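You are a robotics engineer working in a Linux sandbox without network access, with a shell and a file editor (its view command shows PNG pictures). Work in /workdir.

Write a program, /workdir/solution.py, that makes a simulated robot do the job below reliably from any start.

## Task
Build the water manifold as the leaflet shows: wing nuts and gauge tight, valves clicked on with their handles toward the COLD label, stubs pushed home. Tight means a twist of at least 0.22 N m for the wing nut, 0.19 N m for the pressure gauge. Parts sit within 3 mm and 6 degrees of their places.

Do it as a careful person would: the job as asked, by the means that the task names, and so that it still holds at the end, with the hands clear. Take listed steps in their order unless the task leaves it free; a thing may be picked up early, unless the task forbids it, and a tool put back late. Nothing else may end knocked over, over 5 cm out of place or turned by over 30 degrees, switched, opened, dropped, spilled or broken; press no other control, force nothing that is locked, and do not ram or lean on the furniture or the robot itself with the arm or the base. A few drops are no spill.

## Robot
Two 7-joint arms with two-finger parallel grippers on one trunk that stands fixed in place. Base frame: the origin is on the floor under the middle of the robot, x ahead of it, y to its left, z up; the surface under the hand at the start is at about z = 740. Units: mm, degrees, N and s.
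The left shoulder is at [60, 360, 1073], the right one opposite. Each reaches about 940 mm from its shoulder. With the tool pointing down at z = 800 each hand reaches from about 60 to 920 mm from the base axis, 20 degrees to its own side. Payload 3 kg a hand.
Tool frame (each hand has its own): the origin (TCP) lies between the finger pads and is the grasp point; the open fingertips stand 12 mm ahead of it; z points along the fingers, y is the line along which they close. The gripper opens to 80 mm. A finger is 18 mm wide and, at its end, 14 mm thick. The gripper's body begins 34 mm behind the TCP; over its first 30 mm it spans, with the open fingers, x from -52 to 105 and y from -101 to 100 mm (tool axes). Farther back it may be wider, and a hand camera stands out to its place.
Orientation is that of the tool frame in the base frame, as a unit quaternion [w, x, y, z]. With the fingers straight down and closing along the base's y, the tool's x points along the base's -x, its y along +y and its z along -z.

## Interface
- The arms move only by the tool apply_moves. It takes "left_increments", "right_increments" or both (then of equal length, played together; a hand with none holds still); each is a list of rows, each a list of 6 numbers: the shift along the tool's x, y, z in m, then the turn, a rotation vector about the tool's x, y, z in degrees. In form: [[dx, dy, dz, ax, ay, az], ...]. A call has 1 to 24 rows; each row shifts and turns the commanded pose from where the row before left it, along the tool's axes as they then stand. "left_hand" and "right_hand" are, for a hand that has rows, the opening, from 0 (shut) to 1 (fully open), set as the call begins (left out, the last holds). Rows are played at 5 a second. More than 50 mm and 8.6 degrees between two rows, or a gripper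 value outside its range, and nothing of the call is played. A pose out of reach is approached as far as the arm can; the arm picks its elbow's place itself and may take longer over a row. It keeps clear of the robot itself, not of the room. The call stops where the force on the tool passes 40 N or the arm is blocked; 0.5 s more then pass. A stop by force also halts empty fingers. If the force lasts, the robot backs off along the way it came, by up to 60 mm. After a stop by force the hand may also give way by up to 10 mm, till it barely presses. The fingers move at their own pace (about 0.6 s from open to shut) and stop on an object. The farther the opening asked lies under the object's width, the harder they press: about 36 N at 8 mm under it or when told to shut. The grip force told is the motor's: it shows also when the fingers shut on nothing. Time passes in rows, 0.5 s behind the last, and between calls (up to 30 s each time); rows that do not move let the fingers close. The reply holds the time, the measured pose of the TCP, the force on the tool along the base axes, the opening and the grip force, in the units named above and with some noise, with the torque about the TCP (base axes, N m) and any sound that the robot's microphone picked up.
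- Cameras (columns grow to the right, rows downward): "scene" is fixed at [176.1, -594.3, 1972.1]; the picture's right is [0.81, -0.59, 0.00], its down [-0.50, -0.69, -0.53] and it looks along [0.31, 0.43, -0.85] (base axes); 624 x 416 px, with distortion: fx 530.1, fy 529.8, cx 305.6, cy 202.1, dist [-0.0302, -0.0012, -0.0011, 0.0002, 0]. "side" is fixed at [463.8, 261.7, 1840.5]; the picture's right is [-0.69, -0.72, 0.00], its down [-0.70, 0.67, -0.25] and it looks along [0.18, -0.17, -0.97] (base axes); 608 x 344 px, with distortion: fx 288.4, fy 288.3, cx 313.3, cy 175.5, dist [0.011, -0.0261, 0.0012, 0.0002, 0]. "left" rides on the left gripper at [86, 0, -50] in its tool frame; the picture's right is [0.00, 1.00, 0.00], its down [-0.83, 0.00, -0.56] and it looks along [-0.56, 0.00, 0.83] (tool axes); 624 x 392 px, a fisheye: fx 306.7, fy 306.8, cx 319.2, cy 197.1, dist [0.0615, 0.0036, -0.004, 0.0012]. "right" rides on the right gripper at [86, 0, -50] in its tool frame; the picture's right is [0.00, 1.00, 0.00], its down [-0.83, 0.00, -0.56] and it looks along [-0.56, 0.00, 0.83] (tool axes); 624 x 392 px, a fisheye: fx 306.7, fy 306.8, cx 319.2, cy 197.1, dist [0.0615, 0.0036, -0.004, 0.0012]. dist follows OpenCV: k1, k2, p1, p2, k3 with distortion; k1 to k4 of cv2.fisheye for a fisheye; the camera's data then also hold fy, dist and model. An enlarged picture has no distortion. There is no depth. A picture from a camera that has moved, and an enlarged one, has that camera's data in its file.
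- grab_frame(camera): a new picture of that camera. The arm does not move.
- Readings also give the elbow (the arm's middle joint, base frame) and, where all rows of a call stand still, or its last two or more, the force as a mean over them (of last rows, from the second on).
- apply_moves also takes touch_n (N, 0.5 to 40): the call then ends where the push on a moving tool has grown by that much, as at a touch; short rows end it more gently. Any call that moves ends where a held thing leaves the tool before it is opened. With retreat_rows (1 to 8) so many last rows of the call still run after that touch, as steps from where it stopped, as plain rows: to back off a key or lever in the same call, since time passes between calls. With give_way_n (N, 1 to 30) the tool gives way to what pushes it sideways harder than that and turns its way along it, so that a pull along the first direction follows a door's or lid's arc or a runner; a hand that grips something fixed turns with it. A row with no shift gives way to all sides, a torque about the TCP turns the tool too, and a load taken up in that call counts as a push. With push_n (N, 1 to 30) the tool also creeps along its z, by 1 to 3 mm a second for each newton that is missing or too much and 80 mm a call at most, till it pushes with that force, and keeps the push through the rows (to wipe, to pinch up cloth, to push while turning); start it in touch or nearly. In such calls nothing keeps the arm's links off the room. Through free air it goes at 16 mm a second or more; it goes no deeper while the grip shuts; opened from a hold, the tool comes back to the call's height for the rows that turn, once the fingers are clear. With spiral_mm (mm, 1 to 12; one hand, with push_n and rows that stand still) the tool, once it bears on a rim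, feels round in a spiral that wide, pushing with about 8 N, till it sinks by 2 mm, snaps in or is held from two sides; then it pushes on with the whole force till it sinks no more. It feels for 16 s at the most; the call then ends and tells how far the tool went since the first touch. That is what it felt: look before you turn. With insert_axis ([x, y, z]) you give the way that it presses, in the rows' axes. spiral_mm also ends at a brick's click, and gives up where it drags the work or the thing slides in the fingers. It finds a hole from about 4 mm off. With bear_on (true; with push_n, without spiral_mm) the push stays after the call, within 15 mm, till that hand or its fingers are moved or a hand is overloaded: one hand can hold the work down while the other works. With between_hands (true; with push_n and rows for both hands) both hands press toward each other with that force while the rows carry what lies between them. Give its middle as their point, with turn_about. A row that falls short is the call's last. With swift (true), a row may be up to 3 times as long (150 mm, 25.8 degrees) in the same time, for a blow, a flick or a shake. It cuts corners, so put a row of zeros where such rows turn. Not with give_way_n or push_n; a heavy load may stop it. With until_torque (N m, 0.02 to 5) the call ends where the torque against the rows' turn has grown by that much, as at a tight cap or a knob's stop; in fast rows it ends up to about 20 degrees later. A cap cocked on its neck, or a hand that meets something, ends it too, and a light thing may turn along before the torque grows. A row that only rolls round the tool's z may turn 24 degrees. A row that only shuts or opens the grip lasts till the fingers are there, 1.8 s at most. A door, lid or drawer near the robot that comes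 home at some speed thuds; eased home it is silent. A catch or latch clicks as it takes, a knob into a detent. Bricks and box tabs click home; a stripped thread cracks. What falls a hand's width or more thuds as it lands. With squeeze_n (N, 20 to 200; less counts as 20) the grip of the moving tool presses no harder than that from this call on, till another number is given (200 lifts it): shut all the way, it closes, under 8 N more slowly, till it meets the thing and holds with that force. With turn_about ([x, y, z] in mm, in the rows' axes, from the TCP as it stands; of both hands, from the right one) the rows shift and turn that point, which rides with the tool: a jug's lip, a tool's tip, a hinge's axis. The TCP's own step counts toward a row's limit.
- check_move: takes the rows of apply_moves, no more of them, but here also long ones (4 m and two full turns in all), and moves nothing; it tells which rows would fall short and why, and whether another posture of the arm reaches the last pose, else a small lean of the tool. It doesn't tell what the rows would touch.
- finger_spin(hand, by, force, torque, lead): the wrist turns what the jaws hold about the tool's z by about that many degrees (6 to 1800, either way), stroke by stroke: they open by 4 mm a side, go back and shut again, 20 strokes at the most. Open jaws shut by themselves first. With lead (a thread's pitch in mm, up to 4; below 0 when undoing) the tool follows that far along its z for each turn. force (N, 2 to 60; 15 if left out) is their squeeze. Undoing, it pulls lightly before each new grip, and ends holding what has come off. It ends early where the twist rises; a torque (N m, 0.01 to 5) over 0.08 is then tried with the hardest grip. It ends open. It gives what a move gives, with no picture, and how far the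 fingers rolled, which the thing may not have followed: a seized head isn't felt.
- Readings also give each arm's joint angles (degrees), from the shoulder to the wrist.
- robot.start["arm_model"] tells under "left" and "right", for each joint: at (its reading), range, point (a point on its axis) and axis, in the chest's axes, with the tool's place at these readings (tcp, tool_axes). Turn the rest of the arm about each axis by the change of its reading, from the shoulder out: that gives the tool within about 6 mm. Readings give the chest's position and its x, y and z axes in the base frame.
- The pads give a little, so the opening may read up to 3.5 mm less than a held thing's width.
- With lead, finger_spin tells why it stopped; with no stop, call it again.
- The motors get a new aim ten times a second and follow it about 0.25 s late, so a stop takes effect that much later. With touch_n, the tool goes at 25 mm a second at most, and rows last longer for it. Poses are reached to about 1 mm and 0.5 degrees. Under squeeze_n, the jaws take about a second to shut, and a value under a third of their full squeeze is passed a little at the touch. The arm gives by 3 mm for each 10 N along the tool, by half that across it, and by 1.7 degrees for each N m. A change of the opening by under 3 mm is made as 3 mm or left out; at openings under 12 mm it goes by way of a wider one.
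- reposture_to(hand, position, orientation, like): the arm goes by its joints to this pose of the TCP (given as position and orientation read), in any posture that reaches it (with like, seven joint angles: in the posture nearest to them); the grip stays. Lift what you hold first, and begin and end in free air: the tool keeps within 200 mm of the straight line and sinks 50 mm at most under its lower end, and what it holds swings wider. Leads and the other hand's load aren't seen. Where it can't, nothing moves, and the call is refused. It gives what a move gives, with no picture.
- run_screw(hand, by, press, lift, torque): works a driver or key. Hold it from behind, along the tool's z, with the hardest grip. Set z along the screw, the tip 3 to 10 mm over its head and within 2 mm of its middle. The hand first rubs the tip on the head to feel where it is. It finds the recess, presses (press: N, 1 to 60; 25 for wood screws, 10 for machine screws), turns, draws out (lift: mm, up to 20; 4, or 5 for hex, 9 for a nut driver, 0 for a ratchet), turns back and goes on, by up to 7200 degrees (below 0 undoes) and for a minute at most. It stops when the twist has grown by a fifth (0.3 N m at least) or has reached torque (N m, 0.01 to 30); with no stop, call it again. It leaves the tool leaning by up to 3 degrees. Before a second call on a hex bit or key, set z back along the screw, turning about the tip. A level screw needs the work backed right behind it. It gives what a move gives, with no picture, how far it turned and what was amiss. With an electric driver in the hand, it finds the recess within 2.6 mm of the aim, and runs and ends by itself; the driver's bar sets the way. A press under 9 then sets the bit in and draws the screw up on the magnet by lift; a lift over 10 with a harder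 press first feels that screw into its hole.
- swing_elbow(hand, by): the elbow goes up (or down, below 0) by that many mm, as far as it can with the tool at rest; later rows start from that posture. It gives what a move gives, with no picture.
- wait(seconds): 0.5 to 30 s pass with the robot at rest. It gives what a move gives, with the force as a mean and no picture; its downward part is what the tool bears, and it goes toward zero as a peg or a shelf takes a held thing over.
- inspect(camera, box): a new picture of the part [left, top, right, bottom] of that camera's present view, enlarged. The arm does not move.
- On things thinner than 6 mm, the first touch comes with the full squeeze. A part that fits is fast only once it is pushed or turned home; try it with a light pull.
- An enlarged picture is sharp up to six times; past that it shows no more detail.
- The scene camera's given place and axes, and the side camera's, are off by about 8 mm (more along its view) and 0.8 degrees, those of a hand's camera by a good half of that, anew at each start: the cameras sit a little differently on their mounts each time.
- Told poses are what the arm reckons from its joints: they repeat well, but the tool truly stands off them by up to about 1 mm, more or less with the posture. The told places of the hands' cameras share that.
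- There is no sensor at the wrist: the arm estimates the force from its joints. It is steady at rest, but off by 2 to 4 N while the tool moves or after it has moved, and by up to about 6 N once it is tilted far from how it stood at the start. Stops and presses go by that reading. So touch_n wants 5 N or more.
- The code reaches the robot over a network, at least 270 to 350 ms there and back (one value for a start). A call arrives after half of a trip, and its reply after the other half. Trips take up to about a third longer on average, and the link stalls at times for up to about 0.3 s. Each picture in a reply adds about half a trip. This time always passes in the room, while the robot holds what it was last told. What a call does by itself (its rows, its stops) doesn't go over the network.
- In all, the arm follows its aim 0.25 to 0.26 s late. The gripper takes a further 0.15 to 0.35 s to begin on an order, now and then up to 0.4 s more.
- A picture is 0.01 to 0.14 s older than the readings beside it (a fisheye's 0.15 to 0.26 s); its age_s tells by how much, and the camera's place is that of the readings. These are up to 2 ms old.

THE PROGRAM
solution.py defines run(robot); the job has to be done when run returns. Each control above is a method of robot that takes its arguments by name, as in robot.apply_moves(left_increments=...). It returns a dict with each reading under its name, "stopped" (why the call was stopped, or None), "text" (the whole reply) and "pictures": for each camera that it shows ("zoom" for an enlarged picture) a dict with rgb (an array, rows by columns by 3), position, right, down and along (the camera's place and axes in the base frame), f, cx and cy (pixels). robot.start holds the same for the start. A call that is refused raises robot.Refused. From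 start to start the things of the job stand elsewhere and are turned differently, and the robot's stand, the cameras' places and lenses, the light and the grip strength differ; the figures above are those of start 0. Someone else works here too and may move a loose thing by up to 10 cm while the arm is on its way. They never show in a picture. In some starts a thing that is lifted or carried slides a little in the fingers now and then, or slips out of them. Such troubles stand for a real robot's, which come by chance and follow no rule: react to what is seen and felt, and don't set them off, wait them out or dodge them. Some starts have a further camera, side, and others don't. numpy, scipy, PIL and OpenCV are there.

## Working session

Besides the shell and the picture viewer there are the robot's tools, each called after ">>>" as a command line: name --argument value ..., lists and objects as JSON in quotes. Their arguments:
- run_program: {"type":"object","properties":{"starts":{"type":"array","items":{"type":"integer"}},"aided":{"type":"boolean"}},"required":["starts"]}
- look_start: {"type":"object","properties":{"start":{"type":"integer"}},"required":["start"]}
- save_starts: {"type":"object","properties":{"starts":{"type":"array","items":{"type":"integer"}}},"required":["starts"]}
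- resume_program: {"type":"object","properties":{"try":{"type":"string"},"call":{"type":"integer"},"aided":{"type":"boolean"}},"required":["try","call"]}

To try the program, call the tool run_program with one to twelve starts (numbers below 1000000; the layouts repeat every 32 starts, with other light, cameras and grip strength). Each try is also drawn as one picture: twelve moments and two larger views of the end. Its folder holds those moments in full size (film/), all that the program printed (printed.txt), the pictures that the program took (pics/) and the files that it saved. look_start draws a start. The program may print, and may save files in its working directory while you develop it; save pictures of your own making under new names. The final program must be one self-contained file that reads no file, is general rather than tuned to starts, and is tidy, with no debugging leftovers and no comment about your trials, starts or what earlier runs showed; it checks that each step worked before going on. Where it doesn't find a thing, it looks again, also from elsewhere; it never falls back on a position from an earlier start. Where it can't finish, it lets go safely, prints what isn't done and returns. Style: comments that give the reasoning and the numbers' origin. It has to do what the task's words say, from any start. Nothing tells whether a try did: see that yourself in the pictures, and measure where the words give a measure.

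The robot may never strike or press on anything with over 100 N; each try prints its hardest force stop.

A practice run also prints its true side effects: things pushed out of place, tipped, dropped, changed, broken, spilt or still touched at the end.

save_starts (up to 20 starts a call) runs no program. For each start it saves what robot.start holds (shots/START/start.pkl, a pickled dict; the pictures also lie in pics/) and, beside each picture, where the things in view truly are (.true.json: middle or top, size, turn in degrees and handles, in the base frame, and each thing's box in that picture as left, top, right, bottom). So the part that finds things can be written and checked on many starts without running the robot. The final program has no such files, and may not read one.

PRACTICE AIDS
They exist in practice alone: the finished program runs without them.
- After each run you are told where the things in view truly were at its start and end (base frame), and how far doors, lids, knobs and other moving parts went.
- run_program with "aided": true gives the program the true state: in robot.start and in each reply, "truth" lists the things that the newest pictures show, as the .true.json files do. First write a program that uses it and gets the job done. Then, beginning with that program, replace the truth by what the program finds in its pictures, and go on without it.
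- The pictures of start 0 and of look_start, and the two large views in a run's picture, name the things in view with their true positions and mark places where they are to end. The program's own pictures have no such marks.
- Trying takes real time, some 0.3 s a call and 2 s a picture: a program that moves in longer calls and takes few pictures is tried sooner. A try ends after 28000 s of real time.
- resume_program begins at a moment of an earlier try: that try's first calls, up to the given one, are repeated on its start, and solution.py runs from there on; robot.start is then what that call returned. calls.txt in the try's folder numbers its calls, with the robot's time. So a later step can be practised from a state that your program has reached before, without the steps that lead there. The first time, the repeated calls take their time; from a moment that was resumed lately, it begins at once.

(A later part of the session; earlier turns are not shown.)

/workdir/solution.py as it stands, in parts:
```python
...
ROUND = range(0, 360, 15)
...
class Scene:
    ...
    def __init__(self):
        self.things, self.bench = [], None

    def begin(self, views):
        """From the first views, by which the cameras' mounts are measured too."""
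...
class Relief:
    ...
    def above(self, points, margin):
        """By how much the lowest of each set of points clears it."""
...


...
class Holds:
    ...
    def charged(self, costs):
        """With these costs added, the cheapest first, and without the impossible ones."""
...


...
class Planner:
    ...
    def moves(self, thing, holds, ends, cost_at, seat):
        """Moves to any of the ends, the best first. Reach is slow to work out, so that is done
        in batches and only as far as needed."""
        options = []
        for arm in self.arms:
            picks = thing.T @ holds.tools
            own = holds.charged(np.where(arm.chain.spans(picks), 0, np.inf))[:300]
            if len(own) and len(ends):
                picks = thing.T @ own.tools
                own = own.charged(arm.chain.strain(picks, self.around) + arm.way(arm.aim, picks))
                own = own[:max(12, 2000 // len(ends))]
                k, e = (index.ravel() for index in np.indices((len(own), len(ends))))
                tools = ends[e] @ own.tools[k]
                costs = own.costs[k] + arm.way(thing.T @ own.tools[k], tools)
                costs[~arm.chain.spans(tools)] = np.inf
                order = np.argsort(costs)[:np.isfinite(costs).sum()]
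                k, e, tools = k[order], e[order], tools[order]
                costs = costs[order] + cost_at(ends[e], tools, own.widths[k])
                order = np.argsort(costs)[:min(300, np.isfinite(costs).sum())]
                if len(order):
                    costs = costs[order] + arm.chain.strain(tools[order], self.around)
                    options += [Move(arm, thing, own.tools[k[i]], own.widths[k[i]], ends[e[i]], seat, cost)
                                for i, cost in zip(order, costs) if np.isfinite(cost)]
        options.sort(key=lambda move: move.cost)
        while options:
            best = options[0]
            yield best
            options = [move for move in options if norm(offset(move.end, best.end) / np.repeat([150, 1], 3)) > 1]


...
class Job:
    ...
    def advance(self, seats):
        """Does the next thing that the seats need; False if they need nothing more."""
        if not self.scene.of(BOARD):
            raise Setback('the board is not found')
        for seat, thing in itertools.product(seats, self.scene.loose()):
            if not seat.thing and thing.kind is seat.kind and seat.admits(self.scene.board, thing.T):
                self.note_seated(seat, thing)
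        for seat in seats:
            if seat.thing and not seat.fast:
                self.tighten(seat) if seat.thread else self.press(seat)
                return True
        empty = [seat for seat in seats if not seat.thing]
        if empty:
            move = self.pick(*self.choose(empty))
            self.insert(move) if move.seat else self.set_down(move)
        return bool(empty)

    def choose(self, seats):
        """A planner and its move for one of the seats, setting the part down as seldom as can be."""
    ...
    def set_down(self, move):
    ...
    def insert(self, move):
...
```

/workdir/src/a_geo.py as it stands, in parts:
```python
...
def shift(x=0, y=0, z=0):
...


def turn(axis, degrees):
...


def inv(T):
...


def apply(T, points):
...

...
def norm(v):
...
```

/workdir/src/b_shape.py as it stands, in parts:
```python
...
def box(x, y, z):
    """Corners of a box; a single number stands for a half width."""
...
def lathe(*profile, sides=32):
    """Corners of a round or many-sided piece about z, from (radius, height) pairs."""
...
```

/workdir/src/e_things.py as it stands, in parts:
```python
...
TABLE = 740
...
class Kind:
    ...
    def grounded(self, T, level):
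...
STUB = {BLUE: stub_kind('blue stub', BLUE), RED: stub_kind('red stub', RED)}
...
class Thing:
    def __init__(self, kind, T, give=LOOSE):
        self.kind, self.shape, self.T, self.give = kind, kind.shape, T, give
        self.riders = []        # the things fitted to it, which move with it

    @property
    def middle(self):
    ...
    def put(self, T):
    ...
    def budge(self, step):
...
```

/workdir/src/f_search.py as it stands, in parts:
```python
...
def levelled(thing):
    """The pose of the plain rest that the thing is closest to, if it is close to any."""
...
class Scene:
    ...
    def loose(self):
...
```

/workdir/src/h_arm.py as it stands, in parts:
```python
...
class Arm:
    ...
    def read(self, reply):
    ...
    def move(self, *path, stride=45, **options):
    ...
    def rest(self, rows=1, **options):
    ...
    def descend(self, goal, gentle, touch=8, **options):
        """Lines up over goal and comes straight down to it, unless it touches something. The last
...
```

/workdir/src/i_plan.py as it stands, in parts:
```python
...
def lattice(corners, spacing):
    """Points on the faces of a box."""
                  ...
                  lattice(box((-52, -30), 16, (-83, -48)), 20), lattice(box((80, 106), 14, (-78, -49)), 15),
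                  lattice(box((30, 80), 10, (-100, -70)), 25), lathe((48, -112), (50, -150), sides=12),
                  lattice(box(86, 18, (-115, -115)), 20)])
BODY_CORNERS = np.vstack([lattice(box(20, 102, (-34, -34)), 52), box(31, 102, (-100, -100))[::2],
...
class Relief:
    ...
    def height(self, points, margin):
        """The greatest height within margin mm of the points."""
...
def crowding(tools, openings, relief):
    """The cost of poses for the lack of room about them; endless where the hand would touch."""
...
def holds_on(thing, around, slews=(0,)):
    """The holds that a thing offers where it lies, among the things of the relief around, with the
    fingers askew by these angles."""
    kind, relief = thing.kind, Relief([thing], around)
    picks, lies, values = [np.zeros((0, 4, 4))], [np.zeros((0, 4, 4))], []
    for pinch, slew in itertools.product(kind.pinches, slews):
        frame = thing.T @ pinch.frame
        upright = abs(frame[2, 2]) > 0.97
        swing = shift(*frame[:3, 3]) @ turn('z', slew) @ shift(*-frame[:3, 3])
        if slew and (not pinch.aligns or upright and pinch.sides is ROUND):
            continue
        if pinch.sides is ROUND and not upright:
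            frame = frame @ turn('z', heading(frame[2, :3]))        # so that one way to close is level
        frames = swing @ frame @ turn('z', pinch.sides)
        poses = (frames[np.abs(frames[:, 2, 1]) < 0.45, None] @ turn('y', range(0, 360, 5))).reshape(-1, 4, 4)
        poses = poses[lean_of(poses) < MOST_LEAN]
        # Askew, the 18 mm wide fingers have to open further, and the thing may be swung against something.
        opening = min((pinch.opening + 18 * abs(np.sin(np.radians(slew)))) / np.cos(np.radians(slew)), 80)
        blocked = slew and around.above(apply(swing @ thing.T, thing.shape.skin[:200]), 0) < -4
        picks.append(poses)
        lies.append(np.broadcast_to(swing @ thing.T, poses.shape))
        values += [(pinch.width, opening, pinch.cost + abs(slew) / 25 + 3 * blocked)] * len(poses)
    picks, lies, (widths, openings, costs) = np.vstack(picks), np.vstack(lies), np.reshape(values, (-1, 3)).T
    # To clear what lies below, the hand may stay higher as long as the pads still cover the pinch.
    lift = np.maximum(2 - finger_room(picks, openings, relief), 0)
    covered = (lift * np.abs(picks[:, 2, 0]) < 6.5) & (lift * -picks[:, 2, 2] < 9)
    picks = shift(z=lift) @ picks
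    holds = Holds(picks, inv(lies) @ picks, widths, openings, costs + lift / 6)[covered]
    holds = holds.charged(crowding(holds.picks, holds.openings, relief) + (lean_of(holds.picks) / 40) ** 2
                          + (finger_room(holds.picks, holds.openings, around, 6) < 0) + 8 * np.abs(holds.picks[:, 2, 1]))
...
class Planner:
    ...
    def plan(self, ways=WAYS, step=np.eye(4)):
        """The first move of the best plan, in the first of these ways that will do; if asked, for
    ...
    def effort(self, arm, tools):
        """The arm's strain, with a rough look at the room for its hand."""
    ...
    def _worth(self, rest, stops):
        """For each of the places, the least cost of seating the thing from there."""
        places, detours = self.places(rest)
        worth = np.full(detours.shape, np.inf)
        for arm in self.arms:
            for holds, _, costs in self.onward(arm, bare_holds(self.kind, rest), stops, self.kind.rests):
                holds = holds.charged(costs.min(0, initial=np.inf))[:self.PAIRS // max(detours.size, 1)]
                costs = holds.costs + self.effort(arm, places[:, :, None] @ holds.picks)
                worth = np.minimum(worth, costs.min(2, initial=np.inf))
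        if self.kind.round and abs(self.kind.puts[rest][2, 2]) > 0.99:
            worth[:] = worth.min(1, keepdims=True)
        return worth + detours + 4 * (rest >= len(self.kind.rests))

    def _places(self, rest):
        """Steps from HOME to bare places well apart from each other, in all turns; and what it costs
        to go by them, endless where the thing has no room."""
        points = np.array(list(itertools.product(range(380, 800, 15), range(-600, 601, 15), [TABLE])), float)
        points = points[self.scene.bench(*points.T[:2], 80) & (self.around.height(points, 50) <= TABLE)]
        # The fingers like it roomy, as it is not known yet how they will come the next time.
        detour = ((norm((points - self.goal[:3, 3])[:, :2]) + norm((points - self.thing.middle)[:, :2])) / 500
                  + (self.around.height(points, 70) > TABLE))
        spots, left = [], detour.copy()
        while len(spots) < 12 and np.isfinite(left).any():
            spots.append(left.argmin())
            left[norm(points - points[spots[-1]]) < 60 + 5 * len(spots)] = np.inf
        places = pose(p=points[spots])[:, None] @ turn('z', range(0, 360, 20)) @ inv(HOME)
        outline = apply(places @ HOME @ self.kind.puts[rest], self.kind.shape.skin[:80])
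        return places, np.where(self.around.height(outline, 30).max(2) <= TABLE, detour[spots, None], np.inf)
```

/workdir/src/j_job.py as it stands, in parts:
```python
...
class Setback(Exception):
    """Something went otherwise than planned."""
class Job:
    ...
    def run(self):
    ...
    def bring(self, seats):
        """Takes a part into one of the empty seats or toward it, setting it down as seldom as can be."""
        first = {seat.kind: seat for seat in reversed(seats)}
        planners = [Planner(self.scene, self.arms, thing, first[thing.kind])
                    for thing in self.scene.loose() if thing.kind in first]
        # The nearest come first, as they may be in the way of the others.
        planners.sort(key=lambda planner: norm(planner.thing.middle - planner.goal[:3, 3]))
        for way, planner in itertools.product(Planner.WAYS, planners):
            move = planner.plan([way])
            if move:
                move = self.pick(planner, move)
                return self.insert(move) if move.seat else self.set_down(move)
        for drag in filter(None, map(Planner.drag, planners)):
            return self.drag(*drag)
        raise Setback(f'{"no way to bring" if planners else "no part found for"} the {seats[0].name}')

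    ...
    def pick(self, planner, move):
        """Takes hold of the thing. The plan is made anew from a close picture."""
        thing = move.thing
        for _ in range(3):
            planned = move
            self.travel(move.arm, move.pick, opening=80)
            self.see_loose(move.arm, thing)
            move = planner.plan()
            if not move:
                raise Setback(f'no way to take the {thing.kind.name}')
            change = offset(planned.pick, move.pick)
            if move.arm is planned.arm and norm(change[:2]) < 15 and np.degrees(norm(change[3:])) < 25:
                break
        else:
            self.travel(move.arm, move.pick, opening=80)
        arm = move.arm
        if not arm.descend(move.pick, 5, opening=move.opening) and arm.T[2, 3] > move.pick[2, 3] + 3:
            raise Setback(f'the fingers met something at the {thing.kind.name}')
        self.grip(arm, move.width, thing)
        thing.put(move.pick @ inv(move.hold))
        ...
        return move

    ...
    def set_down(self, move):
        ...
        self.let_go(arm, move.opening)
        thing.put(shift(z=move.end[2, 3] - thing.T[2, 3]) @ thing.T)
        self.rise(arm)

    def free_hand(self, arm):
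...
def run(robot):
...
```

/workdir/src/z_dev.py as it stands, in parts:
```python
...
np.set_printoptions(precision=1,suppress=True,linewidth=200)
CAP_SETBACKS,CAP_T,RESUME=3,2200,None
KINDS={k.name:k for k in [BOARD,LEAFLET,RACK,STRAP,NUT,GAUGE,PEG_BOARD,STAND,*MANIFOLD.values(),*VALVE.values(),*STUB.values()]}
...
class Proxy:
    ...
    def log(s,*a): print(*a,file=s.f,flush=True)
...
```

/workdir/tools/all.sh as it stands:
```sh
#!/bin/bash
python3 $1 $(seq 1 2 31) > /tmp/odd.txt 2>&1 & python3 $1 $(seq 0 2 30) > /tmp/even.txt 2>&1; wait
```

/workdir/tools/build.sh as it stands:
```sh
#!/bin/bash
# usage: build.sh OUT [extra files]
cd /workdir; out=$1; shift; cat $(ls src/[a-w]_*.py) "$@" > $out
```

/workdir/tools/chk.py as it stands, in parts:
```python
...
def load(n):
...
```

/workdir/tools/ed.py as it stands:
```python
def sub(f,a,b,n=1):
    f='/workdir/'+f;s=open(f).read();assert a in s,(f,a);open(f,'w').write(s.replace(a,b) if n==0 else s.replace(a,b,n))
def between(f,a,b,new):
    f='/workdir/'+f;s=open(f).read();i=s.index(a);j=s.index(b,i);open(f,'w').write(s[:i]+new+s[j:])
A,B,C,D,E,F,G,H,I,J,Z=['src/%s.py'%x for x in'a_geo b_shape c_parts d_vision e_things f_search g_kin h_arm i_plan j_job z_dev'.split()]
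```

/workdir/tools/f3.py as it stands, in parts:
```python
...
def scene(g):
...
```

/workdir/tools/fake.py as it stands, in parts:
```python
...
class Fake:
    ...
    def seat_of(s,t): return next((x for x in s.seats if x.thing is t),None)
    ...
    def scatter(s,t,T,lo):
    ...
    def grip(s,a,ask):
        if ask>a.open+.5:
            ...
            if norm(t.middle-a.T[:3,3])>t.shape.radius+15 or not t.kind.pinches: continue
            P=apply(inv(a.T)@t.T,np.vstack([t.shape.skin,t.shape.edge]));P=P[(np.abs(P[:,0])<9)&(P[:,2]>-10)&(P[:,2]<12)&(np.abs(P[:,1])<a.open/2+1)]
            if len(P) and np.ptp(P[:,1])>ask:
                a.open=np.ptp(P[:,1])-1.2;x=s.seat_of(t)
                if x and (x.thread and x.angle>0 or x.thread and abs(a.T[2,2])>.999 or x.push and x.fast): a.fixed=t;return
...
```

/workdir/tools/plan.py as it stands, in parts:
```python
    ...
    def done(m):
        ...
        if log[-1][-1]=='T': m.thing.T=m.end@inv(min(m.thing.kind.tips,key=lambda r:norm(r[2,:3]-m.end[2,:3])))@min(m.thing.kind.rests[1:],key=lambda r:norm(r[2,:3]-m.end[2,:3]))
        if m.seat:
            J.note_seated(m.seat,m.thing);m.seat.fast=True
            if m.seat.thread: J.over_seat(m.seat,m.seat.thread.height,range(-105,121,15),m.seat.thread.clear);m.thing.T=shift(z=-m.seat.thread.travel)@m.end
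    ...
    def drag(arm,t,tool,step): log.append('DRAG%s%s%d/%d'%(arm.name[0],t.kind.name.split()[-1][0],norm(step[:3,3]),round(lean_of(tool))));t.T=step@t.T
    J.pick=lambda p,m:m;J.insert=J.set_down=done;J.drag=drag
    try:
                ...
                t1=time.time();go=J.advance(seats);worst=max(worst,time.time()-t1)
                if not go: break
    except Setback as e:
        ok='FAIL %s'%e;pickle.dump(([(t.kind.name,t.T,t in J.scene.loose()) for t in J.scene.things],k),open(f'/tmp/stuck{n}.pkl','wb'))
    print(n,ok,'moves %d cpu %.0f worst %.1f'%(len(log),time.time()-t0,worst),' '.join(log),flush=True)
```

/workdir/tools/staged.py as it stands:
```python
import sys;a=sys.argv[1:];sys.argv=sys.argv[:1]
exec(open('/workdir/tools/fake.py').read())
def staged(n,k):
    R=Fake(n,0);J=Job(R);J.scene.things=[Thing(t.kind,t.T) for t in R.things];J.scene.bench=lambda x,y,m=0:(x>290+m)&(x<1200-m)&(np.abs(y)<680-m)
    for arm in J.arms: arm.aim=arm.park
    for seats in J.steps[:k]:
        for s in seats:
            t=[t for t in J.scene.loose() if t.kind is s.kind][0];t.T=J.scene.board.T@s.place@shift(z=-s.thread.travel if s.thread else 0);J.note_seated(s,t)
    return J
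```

```bash
cd /workdir; cat /tmp/even.txt /tmp/odd.txt | sort -n | awk '$4>35' | cut -c1-520
```

```text
6 OK moves 48 cpu 33 worst 3.4 lm15/15 rm15/15 ls0/0 rs5/5 rn0/0*V ln45/45 rn5/5*V rn10/10* rn10/10* rn10/10* rn10/10* rn10/10* rn10/10* rn10/10* rn10/10* rn10/10* rn10/10* rn10/10* rn10/10* rn10/10* rn10/10* rn10/10* rn10/10* rn10/10* rn10/10* rn10/10* rn10/10* rn10/10* rn10/10* rg0/0 rv52/40* rv0/0 rv12/12* rv52/40* rv5/5 lv7/10*T lv52/40* rv10/10 lv2/2* lv52/40* lv0/0 lv42/35*S lv0/0 rs0/0 rs0/0 rs5/5 rs0/0 rs0/0
12 OK moves 47 cpu 27 worst 2.5 lm30/30 lm5/5 rs15/15 rs0/0 rn50/40 rn10/10* rn10/10* rn10/10* rn10/10* rn10/10* rn10/10* rn10/10* rn10/10* rn10/10* rn10/10* rn10/10* rn10/10* rn10/10* rn10/10* rn10/10* rn10/10* rn10/10* rn10/10* rn10/10* rn10/10* rn10/10* rn10/10* rn10/10* rn10/10* rg0/0 lv52/40* lv0/0 rv42/50* rv0/0 lv52/40* lv0/0 lv3/3* rv52/40* rv5/5 lv3/3* lv52/40* lv15/15 rs5/5 rs5/5 rs5/5 rs5/5 rs5/5
21 OK moves 48 cpu 24 worst 2.3 rm10/10 rm35/35* rm0/0 rs10/10 rs0/0 rn0/0* rn45/45 rn30/30* rn0/0* rn0/0* rn0/0* rn0/0* rn0/0* rn0/0* rn0/0* rn0/0* rn0/0* rn0/0* rn0/0* rn0/0* rn0/0* rn0/0* rn0/0* rn0/0* rn0/0* rn0/0* rn0/0* rn0/0* rn0/0* rn0/0* rg0/0 lv36/40* lv5/5 lv37/55* lv15/15 lv42/50* lv5/5 lv7/7* lv47/45* rv0/0 lv6/7*T lv52/40* lv5/5 rs0/0 rs0/0 rs0/0 rs0/0 rs0/0
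23 OK moves 40 cpu 73 worst 3.9 rm0/0 lm35/35* lm10/10 rs10/10 rs10/10 rn15/15* rn45/45 rn0/0* rn45/45 lg5/5 rv52/40* rv0/0 lv7/7* lv47/45* lv0/0 lv3/3* lv2/2* lv2/2* lv2/2* lv2/2* lv2/2* lv2/2* lv2/2* lv2/2* lv2/2* lv2/2* lv2/2* lv2/2* lv2/2* lv2/2* lv2/2* lv2/2* lv2/2* lv2/2* lv2/2* rs0/0 rs0/0 rs0/0 rs0/0 rs0/0
27 OK moves 49 cpu 32 worst 2.9 rm1/0 rm30/30 rs10/10 rs10/10*S rs5/5 rn15/15* rn0/0* rn0/0* rn0/0* rn0/0* rn0/0* rn0/0* rn0/0* rn0/0* rn0/0* rn0/0* rn0/0* rn0/0* rn0/0* rn0/0* rn0/0* rn0/0* rn0/0* rn0/0* rn0/0* rn0/0* rn0/0* rn0/0* rn0/0* rn0/0* lg0/0 lv37/40* lv0/0 rv47/45* rv15/15 rv8/8* rv52/40* rv5/5 rv2/2* lv47/45* rv5/5 lv8/8* lv47/45* rv10/10 rs0/0 rs0/0 rs0/0 rs0/0 rs0/0
30 OK moves 39 cpu 92 worst 3.9 rm5/5 rm15/15 rs5/5 rs0/0 rn5/5* rn45/45 rn0/0*V rn45/45 lg20/20 lv47/45* rv0/0 rv2/2* rv2/2* rv2/2* rv2/2* rv2/2* rv2/2* rv2/2* rv2/2* rv2/2* rv2/2* rv2/2* rv2/2* rv2/2* rv2/2* rv2/2* rv2/2* rv2/2* rv2/2* rv2/2* rv2/2* rv2/2* rv2/2* rv2/2* rs0/0 rs0/0 rs10/10 rs0/0 rs0/0
31 OK moves 48 cpu 31 worst 3.1 lm1/0 lm15/15 ls0/0 rs5/5 rn5/5* ln45/45 rn5/5* rn5/5* rn5/5* rn5/5* rn5/5* rn5/5* rn5/5* rn5/5* rn5/5* rn5/5* rn5/5* rn5/5* rn5/5* rn5/5* rn5/5* rn5/5* rn5/5* rn5/5* rn5/5* rn5/5* rn5/5* rn5/5* rn5/5* lg10/10 rv32/40* lv0/0 lv47/45* lv0/0 lv18/18* lv47/45* lv5/5 lv12/12* lv52/40* lv10/10 lv20/23* rv42/50* lv10/10 rs0/0 rs0/0 rs0/0 rs0/0 rs0/0
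```

```bash
cd /workdir; ls runs/027_start0/ runs/027_start0/film; python3 - <<'EOF'
import cv2,glob,numpy as np
fs=sorted(glob.glob('/workdir/runs/027_start5/film/*'))[:12]
ims=[cv2.imread(f) for f in fs];print(ims[0].shape)
h,w=ims[0].shape[:2];ims=[cv2.resize(i,(520,int(h*520/w))) for i in ims]
cv2.imwrite('/workdir/v/a.png',np.vstack([np.hstack(ims[i:i+3]) for i in range(0,12,3)]))
EOF
```

```text
runs/027_start0/:
calls.txt
film
film.png
log.txt
pics
printed.txt
rec.pkl
solution.py
start.pkl

runs/027_start0/film:
00_0s.png
01_32s.png
02_85s.png
03_114s.png
04_138s.png
05_184s.png
06_222s.png
07_285s.png
08_344s.png
09_430s.png
10_506s.png
11_613s.png
(400, 640, 3)
```

View /workdir/v/a.png

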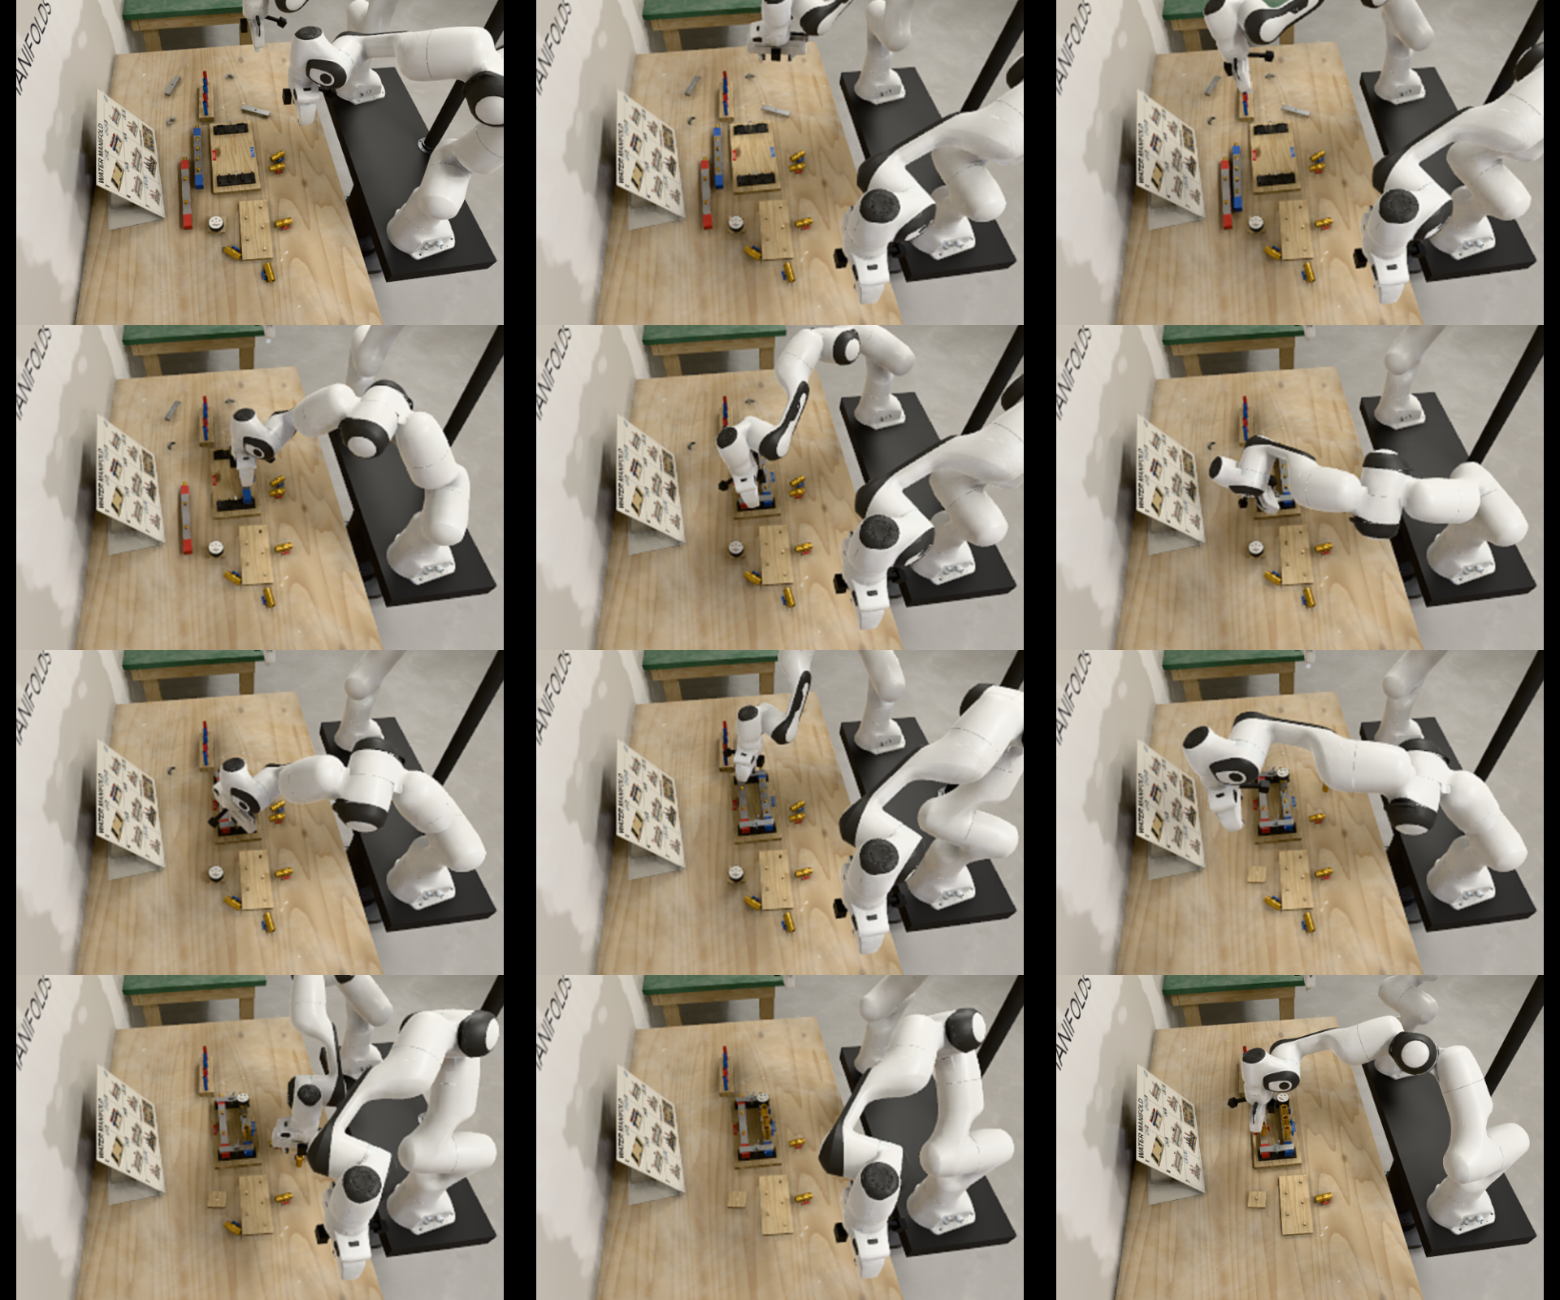

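```bash
cd /workdir; python3 - <<'EOF'
exec(open('/workdir/tools/ed.py').read())
sub(I,"lathe((48, -112), (50, -150), sides=12),\n                  lattice(box(86, 18, (-115, -115)), 20)])","lathe((48, -112), (50, -150), sides=12)])")
sub(I,"""                costs = holds.costs + self.effort(arm, places[:, :, None] @ holds.picks)
                worth = np.minimum(worth, costs.min(2, initial=np.inf))
""","""                if len(holds):
                    costs = holds.costs + self.effort(arm, places[:, :, None] @ holds.picks)
                    best = holds[costs.argmin(2).ravel()]
                    room = crowding(places.reshape(-1, 4, 4) @ best.picks, best.openings, self.around)
                    worth = np.minimum(worth, costs.min(2) + room.reshape(worth.shape))
""")
sub(I,"""        # The fingers like it roomy, as it is not known yet how they will come the next time.
""","""        # A roomy place is preferred, and one from which the thing has not had to be moved before.
""")
sub(I,"""                  + (self.around.height(points, 70) > TABLE))
""","""                  + (self.around.height(points, 70) > TABLE)
                  + sum(2 * (norm((points - place)[:, :2]) < 40) for place in self.thing.places))
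""")
sub(E,"""        self.riders = []        # the things fitted to it, which move with it
""","""        self.riders = []        # the things fitted to it, which move with it
        self.places = []        # where it has been set down
""")
sub(J,"""        thing.put(shift(z=move.end[2, 3] - thing.T[2, 3]) @ thing.T)
""","""        thing.put(shift(z=move.end[2, 3] - thing.T[2, 3]) @ thing.T)
        thing.places.append(thing.middle)
""")
sub('tools/plan.py',"        if m.seat:\n","        if not m.seat: m.thing.places.append(m.thing.middle);m.thing.budge(np.r_[rng.normal(0,1.5,2),0,0,0,rng.normal(0,.04)])\n        if m.seat:\n")
sub('tools/plan.py',"ok='OK'\n","""ok='OK';rng=np.random.default_rng(n+100*int(os.environ.get('MOVE',0)))
    if os.environ.get('MOVE'):
        R=Fake(n,int(os.environ['MOVE']));R.things=J.scene.things
        for t in J.scene.loose():
            if t.kind not in STUB.values() and levelled(t) is not None and abs(t.kind.grounded(t.T,TABLE)[2,3]-t.T[2,3])<3: R.scatter(t,shift(*t.middle)@turn('z',rng.uniform(-30,30))@shift(*-t.middle)@t.T,30)
""")
sub('tools/plan.py',"                if not go: break\n","                if not go: break\n            else: raise Setback('loop')\n")
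EOF
cat > tools/ps.sh <<'EOF'
cat /tmp/even.txt /tmp/odd.txt | sort -n | awk '{s="";for(i=9;i<=NF;i++) if($i~/[STVD]/) s=s" "$i; if($2=="OK") print $1,$2,$4,$6,$8,s; else print}' | cut -c1-230
EOF
chmod +x tools/ps.sh; time tools/all.sh tools/plan.py; tools/ps.sh
```

```text
0 OK 28 20 3.1 
1 OK 28 18 3.7 
2 OK 30 24 3.6  rn5/5*V lg26/30*T
3 OK 28 20 2.7 
4 OK 27 19 3.0  rn0/0*V
5 OK 26 18 2.8 
6 OK 27 25 3.7  rn0/0*V rn5/5*V lv7/10*T lv42/35*S
7 OK 28 23 3.9  lv36/20*T
8 OK 24 15 2.0  rn40/40*SV
9 OK 28 25 4.3  rs0/0*S lv5/5*T
10 OK 30 24 3.2  ls5/5*S rn15/15*V lg40/20*T DRAGlv30/25
11 OK 27 21 3.4 
12 OK 24 15 2.4 
13 OK 25 12 1.7 
14 OK 26 19 3.1 
15 OK 26 18 4.2 
16 OK 25 16 2.3 
17 OK 27 17 2.8  rn10/10*V
18 OK 31 27 3.9  rs5/5*S rs20/20*S rn5/5*V
19 OK 28 17 3.0  lv5/20*T
20 OK 29 23 3.4  rn15/15*SV rg40/50*T lv11/55*T
21 OK 27 18 2.6  lv6/7*T
22 OK 27 27 3.9 
23 OK 29 22 3.2 
24 OK 27 25 4.5  rn20/20*V
25 OK 28 18 2.6  rs20/20*S
26 OK 26 21 3.0 
27 OK 28 22 3.4  rs10/10*S
28 OK 26 16 2.8  rn10/10*V
29 OK 27 22 2.8  DRAGrn30/25 rn20/20*V
30 OK 27 18 3.1  rn0/0*V rv42/10*T
31 OK 27 21 3.2 
real	5m36.174s
user	10m40.584s
sys	0m2.428s
```

```bash
cd /workdir; (timeout 560 python3 tools/fake.py 10 > /tmp/o1.txt 2>&1 & timeout 560 python3 tools/fake.py 29 > /tmp/o2.txt 2>&1; wait); cat /tmp/o1.txt /tmp/o2.txt | cut -c1-900
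```

```text
Setback: the fingers did not get the strap
Setback: the fingers did not get the strap
Setback: the fingers did not get the strap
Setback: the fingers did not get the strap
Setback: the fingers did not get the strap
Setback: the fingers did not get the strap
Setback: the fingers did not get the strap
Setback: the fingers did not get the strap
Setback: the fingers did not get the strap
Not done: strap at the inlet end, wing nut at the closed end, wing nut at the inlet end, gauge, cold valve 1, cold valve 2, cold valve 3, hot valve 1, hot valve 2, cold stub 1, cold stub 2, cold stub 3, hot stub 1, hot stub 2
10 FAIL t 760 calls 302 pics 115 real 171 minres 19 lman:15/15 lman:0/0 rstr:9/9 ['touch hand-strap', '(drag strap 30)']
29 OK t 1139 calls 503 pics 104 real 147 minres 16 rman:15/14 rman:5/4 rstr:10/10 rstr:19/20 rnut:45/44 rnut:5/5* rnut:45/44 rgau:0/0 lval:41/49* lval:0/0 lval:41/49* lval:0/0 lval:52/39* rval:0/0 rval:12/12* rval:51/40* rval:0/0 rval:3/3* lval:41/49* rval:14/15 rstu:0/0 rstu:4/5 rstu:0/0 rstu:0/0 rstu:0/0 ['touch hand-wing nut', '(drag wing nut 30)', 'touch hand-wing nut', '(drag wing nut 100)']
```

```bash
cd /workdir; python3 - <<'EOF'
exec(open('/workdir/tools/ed.py').read())
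sub('tools/fake.py',"""            P=apply(inv(a.T)@t.T,np.vstack([t.shape.skin,t.shape.edge]));P=P[(np.abs(P[:,0])<9)&(P[:,2]>-10)&(P[:,2]<12)&(np.abs(P[:,1])<a.open/2+1)]
            if len(P) and np.ptp(P[:,1])>ask:
""","""            def inpad(T):
                P=apply(inv(a.T)@T,np.vstack([t.shape.skin,t.shape.edge]));return P[(np.abs(P[:,0])<9)&(P[:,2]>-10)&(P[:,2]<12)&(np.abs(P[:,1])<a.open/2+1)]
            P=inpad(t.T)
            if len(P) and np.ptp(P[:,1])>ask:
                for _ in range(30*(not s.seat_of(t))):
                    c=a.T[:3,3];Ts=[shift(*c)@turn('z',d)@shift(*-c)@t.T for d in(4,-4,8,-8)];w=[np.ptp(inpad(T)[:,1]) for T in Ts]
                    if min(w)>np.ptp(P[:,1])-1.2: break
                    t.T=Ts[np.argmin(w)];P=inpad(t.T)
""")
EOF
cat > /tmp/pull.py <<'EOF'
def experiment(J,R):
    push=J.push;n=[0]
    def tested(arm,most):
        push(arm,most)
        if arm.load and arm.load.kind in STUB.values() and n[0]<2:
            n[0]+=1;R.log('PULL TEST');T=arm.aim;arm.rest(3)
            arm.move(shift(z=25)@T,stride=2,touch_n=most+10);arm.rest(3)
            arm.descend(shift(z=-3)@T,25);push(arm,most)
    J.push=tested;J.run()
EOF
(timeout 560 python3 tools/fake.py 10 > /tmp/o1.txt 2>&1 & TROUBLE=1 timeout 560 python3 tools/fake.py 20 > /tmp/o2.txt 2>&1; wait); cat /tmp/o1.txt /tmp/o2.txt | cut -c1-900
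```

```text
Setback: the left hand was stopped on its way
Setback: the left hand was stopped on its way
Setback: the left hand was stopped on its way
Setback: the left hand was stopped on its way
Setback: the left hand was stopped on its way
Setback: the left hand was stopped on its way
Setback: the left hand was stopped on its way
Setback: the left hand was stopped on its way
Setback: the left hand was stopped on its way
Not done: strap at the inlet end, wing nut at the closed end, wing nut at the inlet end, gauge, cold valve 1, cold valve 2, cold valve 3, hot valve 1, hot valve 2, cold stub 1, cold stub 2, cold stub 3, hot stub 1, hot stub 2
10 FAIL t 133 calls 66 pics 23 real 18 minres 20 lman:15/15 lman:0/0 rstr:9/9 lstr:4/5* ['COLLISION load-cold manifold [472. -87. 770.]', 'COLLISION load-cold manifold [472. -87. 770.]', 'COLLISION load-cold manifold [472. -87. 770.]', 'COLLISION load-cold manifold [472. -87. 770.]', 'COLLISION load-cold manifold [472. -87. 770.]', 'COLLISION load-cold manifold [472. -87. 770.]', 'COLLISION load-cold manifold [471. -87. 770.]', 'COLLISION load-cold manifold [472. -87. 770.]', 'COLLISION load-cold manifold [472. -87. 770.]', 'COLLISION load-cold manifold [472. -87. 770.]']
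Setback: the right hand was stopped on its way
Setback: the right hand was stopped on its way
Setback: the right hand was stopped on its way
Setback: the right hand was stopped on its way
Setback: the right hand was stopped on its way
20 OK t 1511 calls 641 pics 142 real 194 minres 14 lman:0/0 lman:15/14 rstr:4/5 rstr:0/0 rnut:9/10* lnut:45/45 rnut:15/14* rnut:45/44 rgau:39/50* rgau:40/49* rgau:50/15 lval:18/18* lval:46/45* lval:9/10 lval:10/55* lval:52/39* rval:0/0 lval:2/2* lval:52/40* lval:4/5 lval:2/2* lval:52/40* lval:0/0 lval:23/2* lval:51/39* lval:14/15 rstu:4/4 rstu:0/0 rstu:0/0 lstu:0/0 rstu:5/4 rstu:5/5 ['(dropped gauge)', '(moved red valve)', 'FELL gauge -0', 'OPEN INTO hand-gauge', 'COLLISION hand-gauge [ 572. -311.  781.]', 'OPEN INTO hand-gauge', 'COLLISION hand-gauge [ 572. -311.  781.]', 'OPEN INTO hand-gauge', 'COLLISION hand-gauge [ 572. -311.  781.]', 'OPEN INTO hand-gauge', '(moved red valve)', 'TIPPED blue valve 38', '(slid blue valve)', '(dropped blue stub)', '(slid red stub)']
```

```bash
cd /workdir; python3 - <<'EOF'
exec(open('/workdir/tools/ed.py').read())
sub(I,"""        swing = shift(*frame[:3, 3]) @ turn('z', slew) @ shift(*-frame[:3, 3])
        if slew and (not pinch.aligns or upright and pinch.sides is ROUND):
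            continue
""","""        swings = shift(*frame[:3, 3]) @ turn('z', [slew / 2, slew]) @ shift(*-frame[:3, 3])
        if slew and (not pinch.aligns or upright and pinch.sides is ROUND
                     or around.above(apply(swings @ thing.T, thing.shape.skin[:200]), 0).min() < -4):
            continue
""")
sub(I,"frames = swing @ frame","frames = swings[1] @ frame")
sub(I,"""        # Askew, the 18 mm wide fingers have to open further, and the thing may be swung against something.
""","""        # Askew, the 18 mm wide fingers have to open further.
""")
sub(I,"""        blocked = slew and around.above(apply(swing @ thing.T, thing.shape.skin[:200]), 0) < -4
""","")
sub(I,"np.broadcast_to(swing @ thing.T","np.broadcast_to(swings[1] @ thing.T")
sub(I," + 3 * blocked)",")")
sub(I,"""            for arm in self.arms:
                own = holds.charged(""","""            for failed in self.scene.failed:
                holds = holds.charged(3 * (norm((holds.picks - failed)[:, :3] * [30, 30, 30, 1]).max(1) < 12))
            for arm in self.arms:
                own = holds.charged(""")
sub(F,"""        self.things, self.bench = [], None
""","""        self.things, self.bench = [], None
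        self.failed = []        # the tool's poses at picks that led to nothing
""")
sub(J,"""        arm = move.arm
        if not arm.descend(move.pick""","""        arm = move.arm
        self.scene.failed.append(move.pick)         # till the move has been carried out
        if not arm.descend(move.pick""")
sub(J,"""                return self.insert(move) if move.seat else self.set_down(move)
""","""                self.insert(move) if move.seat else self.set_down(move)
                self.scene.failed.pop()
                return
""")
sub('tools/plan.py',"J.pick=lambda p,m:m;","J.pick=lambda p,m:J.scene.failed.append(m.pick) or m;")
EOF
python3 tools/plan.py 6 8 9 10 > /tmp/even.txt 2>&1 & python3 tools/plan.py 18 20 25 27 > /tmp/odd.txt 2>&1; wait; tools/ps.sh; tools/build.sh solution.py src/z_dev.py /tmp/pull.py; sed -i 's/CAP_SETBACKS,CAP_T,RESUME=3,2200/CAP_SETBACKS,CAP_T,RESUME=4,2200/' solution.py
```

```text
6 OK 27 24 3.9  rn0/0*V rn5/5*V lv7/10*T lv42/35*S
8 OK 24 13 1.8  rn40/40*SV
9 OK 28 23 3.7  rs0/0*S lv5/5*T
10 OK 31 21 3.0  DRAGrs30/25 ls20/20*S rn15/15*V lg40/20*T DRAGlv30/25
18 OK 31 25 4.6  rs5/5*S rs20/20*S rn5/5*V
20 OK 29 21 2.9  rn15/15*SV rg40/50*T lv11/55*T
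25 OK 28 16 2.3  rs20/20*S
27 OK 28 19 2.8  rs10/10*S
```

>>> run_program --starts '[74,93,84,72]'

```text
start 74: the program ran to its end; ended at 1525 s after 639 calls; force stops 0; side effects: none; picture: runs/031_start74/film.png
truly, at the start (base frame, mm): manifold backboard middle [600.0, 0.0, 775.0], turned -90.0 degrees; cold manifold middle [747.0, -12.0, 761.0], turned -91.0 degrees; pipe stub middle [617.0, -221.0, 793.0], turned -71.0 degrees; pipe stub middle [647.0, -308.0, 793.0], turned -71.0 degrees; pipe stub middle [661.0, -352.0, 793.0], turned -71.0 degrees; hot manifold middle [829.0, 5.0, 761.0], turned -100.0 degrees; pipe stub middle [632.0, -264.0, 793.0], turned -71.0 degrees; pipe stub middle [676.0, -395.0, 793.0], turned -71.0 degrees; clamp strap middle [475.0, -46.0, 748.0], turned -4.0 degrees; clamp strap middle [491.0, -412.0, 748.0], turned 70.0 degrees; shutoff valve middle [498.0, 365.0, 753.0], turned -137.0 degrees; shutoff valve middle [574.0, 298.0, 761.0], turned -75.0 degrees; shutoff valve middle [752.0, 362.0, 751.0], turned 55.0 degrees; shutoff valve middle [437.0, 97.0, 751.0], turned -179.0 degrees; shutoff valve middle [476.0, 437.0, 751.0], turned -58.0 degrees; wing nut middle [391.0, -317.0, 749.0], turned 28.0 degrees
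truly, at the end (base frame, mm): manifold backboard middle [600.0, -1.0, 775.0], turned -90.0 degrees; cold manifold middle [558.0, -13.0, 785.0], turned -90.0 degrees; pipe stub middle [558.0, 73.0, 873.0], turned -50.0 degrees; pipe stub middle [558.0, 25.0, 873.0], turned -34.0 degrees; pipe stub middle [558.0, -26.0, 873.0], turned -36.0 degrees; hot manifold middle [642.0, -13.0, 785.0], turned -90.0 degrees; pipe stub middle [642.0, 49.0, 873.0], turned -40.0 degrees; pipe stub middle [643.0, -50.0, 873.0], turned -37.0 degrees; clamp strap middle [600.0, -123.0, 789.0], turned -90.0 degrees; clamp strap middle [600.0, 121.0, 789.0], turned 90.0 degrees; shutoff valve middle [552.0, -26.0, 820.0], turned -93.0 degrees; shutoff valve middle [552.0, 74.0, 820.0], turned -89.0 degrees; shutoff valve middle [552.0, 24.0, 820.0], turned -90.0 degrees; shutoff valve middle [636.0, 49.0, 820.0], turned -89.0 degrees; shutoff valve middle [637.0, -51.0, 820.0], turned -90.0 degrees; wing nut middle [600.0, 121.0, 808.0], turned -149.0 degrees
solution.py:993: RuntimeWarning: invalid value encountered in sqrt
  return np.hypot(np.sqrt(dot(gap, gap) - along ** 2) - self.BESIDE, along - self.BEHIND)
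end t 1525 calls 639 setbacks 0 done 17/17

start 93: the program ran to its end; ended at 708 s after 294 calls; force stops 0; side effects: none; picture: runs/031_start93/film.png
truly, at the start (base frame, mm): manifold backboard middle [651.0, -85.0, 775.0], turned -89.0 degrees; cold manifold middle [783.0, -87.0, 761.0], turned -89.0 degrees; pipe stub middle [756.0, -324.0, 793.0], turned -91.0 degrees; pipe stub middle [755.0, -416.0, 793.0], turned -91.0 degrees; pipe stub middle [754.0, -462.0, 793.0], turned -91.0 degrees; hot manifold middle [861.0, -68.0, 761.0], turned -101.0 degrees; pipe stub middle [755.0, -370.0, 793.0], turned -91.0 degrees; pipe stub middle [753.0, -508.0, 793.0], turned -91.0 degrees; clamp strap middle [376.0, -370.0, 748.0], turned -99.0 degrees; clamp strap middle [643.0, -374.0, 748.0], turned 165.0 degrees; shutoff valve middle [527.0, 90.0, 751.0], turned 5.0 degrees; shutoff valve middle [496.0, -144.0, 751.0], turned 120.0 degrees; shutoff valve middle [658.0, 326.0, 760.0], turned 54.0 degrees; shutoff valve middle [784.0, 257.0, 751.0], turned -9.0 degrees; shutoff valve middle [715.0, 274.0, 751.0], turned 159.0 degrees; wing nut middle [648.0, -617.0, 749.0], turned -47.0 degrees
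truly, at the end (base frame, mm): manifold backboard middle [650.0, -85.0, 775.0], turned -89.0 degrees; cold manifold middle [608.0, -98.0, 785.0], turned -89.0 degrees; pipe stub middle [756.0, -324.0, 793.0], turned -91.0 degrees; pipe stub middle [755.0, -416.0, 793.0], turned -91.0 degrees; pipe stub middle [754.0, -462.0, 793.0], turned -91.0 degrees; hot manifold middle [692.0, -96.0, 785.0], turned -89.0 degrees; pipe stub middle [755.0, -370.0, 793.0], turned -91.0 degrees; pipe stub middle [753.0, -508.0, 793.0], turned -91.0 degrees; clamp strap middle [653.0, -207.0, 789.0], turned -89.0 degrees; clamp strap middle [647.0, 37.0, 789.0], turned -88.0 degrees; shutoff valve middle [527.0, 90.0, 751.0], turned 5.0 degrees; shutoff valve middle [496.0, -144.0, 751.0], turned 120.0 degrees; shutoff valve middle [658.0, 326.0, 760.0], turned 54.0 degrees; shutoff valve middle [784.0, 257.0, 751.0], turned -9.0 degrees; shutoff valve middle [715.0, 274.0, 751.0], turned 159.0 degrees; wing nut middle [647.0, 37.0, 808.0], turned 137.0 degrees
at call 163 t 375 Setback: the wing nut is not where it was
at call 196 t 459 Setback: the wing nut is not where it was
at call 228 t 534 Setback: the wing nut is not where it was
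at call 262 t 622 Setback: the wing nut is not where it was
at call 294 t 707 ABORT the wing nut is not where it was
end t 707 calls 294 setbacks 5 done 5/17

start 84: the program ran to its end; ended at 1187 s after 500 calls; force stops 0; side effects: wm valve3 is still touched; picture: runs/031_start84/film.png
truly, at the start (base frame, mm): manifold backboard middle [490.0, -24.0, 775.0], turned -33.0 degrees; cold manifold middle [728.0, 16.0, 761.0], turned -89.0 degrees; pipe stub middle [774.0, -193.0, 793.0], turned -73.0 degrees; pipe stub middle [801.0, -281.0, 793.0], turned -73.0 degrees; pipe stub middle [814.0, -325.0, 793.0], turned -73.0 degrees; hot manifold middle [838.0, 93.0, 761.0], turned -96.0 degrees; pipe stub middle [787.0, -237.0, 793.0], turned -73.0 degrees; pipe stub middle [828.0, -369.0, 793.0], turned -73.0 degrees; clamp strap middle [638.0, -499.0, 748.0], turned 52.0 degrees; clamp strap middle [532.0, -426.0, 748.0], turned 23.0 degrees; shutoff valve middle [506.0, 425.0, 753.0], turned 115.0 degrees; shutoff valve middle [574.0, 418.0, 751.0], turned 3.0 degrees; shutoff valve middle [462.0, 296.0, 763.0], turned 139.0 degrees; shutoff valve middle [663.0, 324.0, 751.0], turned 89.0 degrees; shutoff valve middle [393.0, 347.0, 751.0], turned -128.0 degrees; wing nut middle [884.0, -448.0, 749.0], turned -52.0 degrees
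truly, at the end (base frame, mm): manifold backboard middle [491.0, -24.0, 775.0], turned -33.0 degrees; cold manifold middle [478.0, -66.0, 785.0], turned -33.0 degrees; pipe stub middle [774.0, -193.0, 793.0], turned -73.0 degrees; pipe stub middle [801.0, -281.0, 793.0], turned -73.0 degrees; pipe stub middle [814.0, -325.0, 793.0], turned -73.0 degrees; hot manifold middle [524.0, 4.0, 785.0], turned -33.0 degrees; pipe stub middle [787.0, -237.0, 793.0], turned -73.0 degrees; pipe stub middle [828.0, -369.0, 793.0], turned -73.0 degrees; clamp strap middle [593.0, -91.0, 789.0], turned 147.0 degrees; clamp strap middle [390.0, 43.0, 789.0], turned 146.0 degrees; shutoff valve middle [506.0, 425.0, 753.0], turned 115.0 degrees; shutoff valve middle [574.0, 418.0, 751.0], turned 3.0 degrees; shutoff valve middle [462.0, 296.0, 763.0], turned 139.0 degrees; shutoff valve middle [472.0, 34.0, 821.0], turned -28.0 degrees; shutoff valve middle [709.0, 103.0, 751.0], turned -95.0 degrees; wing nut middle [593.0, -91.0, 808.0], turned 152.0 degrees
at call 379 t 891 Setback: the fingers met something at the red valve
at call 410 t 969 Setback: the fingers met something at the red valve
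at call 440 t 1038 Setback: the fingers met something at the red valve
at call 470 t 1114 Setback: the fingers met something at the red valve
at call 500 t 1187 ABORT the fingers met something at the red valve
end t 1187 calls 500 setbacks 5 done 8/17

start 72: the program ran to its end; ended at 710 s after 292 calls; force stops 0; side effects: none; picture: runs/031_start72/film.png
truly, at the start (base frame, mm): manifold backboard middle [409.0, 0.0, 775.0], turned 90.0 degrees; cold manifold middle [728.0, 11.0, 761.0], turned -84.0 degrees; pipe stub middle [634.0, -99.0, 793.0], turned -102.0 degrees; pipe stub middle [615.0, -189.0, 793.0], turned -102.0 degrees; pipe stub middle [605.0, -234.0, 793.0], turned -102.0 degrees; hot manifold middle [806.0, 51.0, 761.0], turned -92.0 degrees; pipe stub middle [624.0, -144.0, 793.0], turned -102.0 degrees; pipe stub middle [595.0, -279.0, 793.0], turned -102.0 degrees; clamp strap middle [453.0, -329.0, 748.0], turned 3.0 degrees; clamp strap middle [729.0, -371.0, 748.0], turned 4.0 degrees; shutoff valve middle [380.0, 237.0, 756.0], turned -128.0 degrees; shutoff valve middle [690.0, 431.0, 751.0], turned 24.0 degrees; shutoff valve middle [375.0, 423.0, 755.0], turned 147.0 degrees; shutoff valve middle [468.0, 447.0, 757.0], turned 32.0 degrees; shutoff valve middle [618.0, 168.0, 751.0], turned 55.0 degrees; wing nut middle [899.0, -117.0, 749.0], turned -39.0 degrees
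truly, at the end (base frame, mm): manifold backboard middle [410.0, 0.0, 775.0], turned 90.0 degrees; cold manifold middle [451.0, 11.0, 785.0], turned 90.0 degrees; pipe stub middle [634.0, -99.0, 793.0], turned -102.0 degrees; pipe stub middle [615.0, -189.0, 793.0], turned -102.0 degrees; pipe stub middle [605.0, -234.0, 793.0], turned -102.0 degrees; hot manifold middle [368.0, 11.0, 785.0], turned 90.0 degrees; pipe stub middle [624.0, -144.0, 793.0], turned -102.0 degrees; pipe stub middle [595.0, -279.0, 793.0], turned -102.0 degrees; clamp strap middle [410.0, -123.0, 789.0], turned 90.0 degrees; clamp strap middle [410.0, 121.0, 789.0], turned 90.0 degrees; shutoff valve middle [380.0, 237.0, 756.0], turned -128.0 degrees; shutoff valve middle [690.0, 431.0, 751.0], turned 24.0 degrees; shutoff valve middle [375.0, 423.0, 755.0], turned 147.0 degrees; shutoff valve middle [468.0, 447.0, 757.0], turned 32.0 degrees; shutoff valve middle [618.0, 168.0, 751.0], turned 55.0 degrees; wing nut middle [900.0, -115.0, 749.0], turned -37.0 degrees
at call 60 t 164 Setback: the fingers did not get the strap
at call 195 t 472 Setback: the wing nut is not where it was
at call 228 t 546 Setback: the wing nut is not where it was
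at call 260 t 627 Setback: the wing nut is not where it was
at call 292 t 709 ABORT the wing nut is not where it was
end t 709 calls 292 setbacks 5 done 5/17
```

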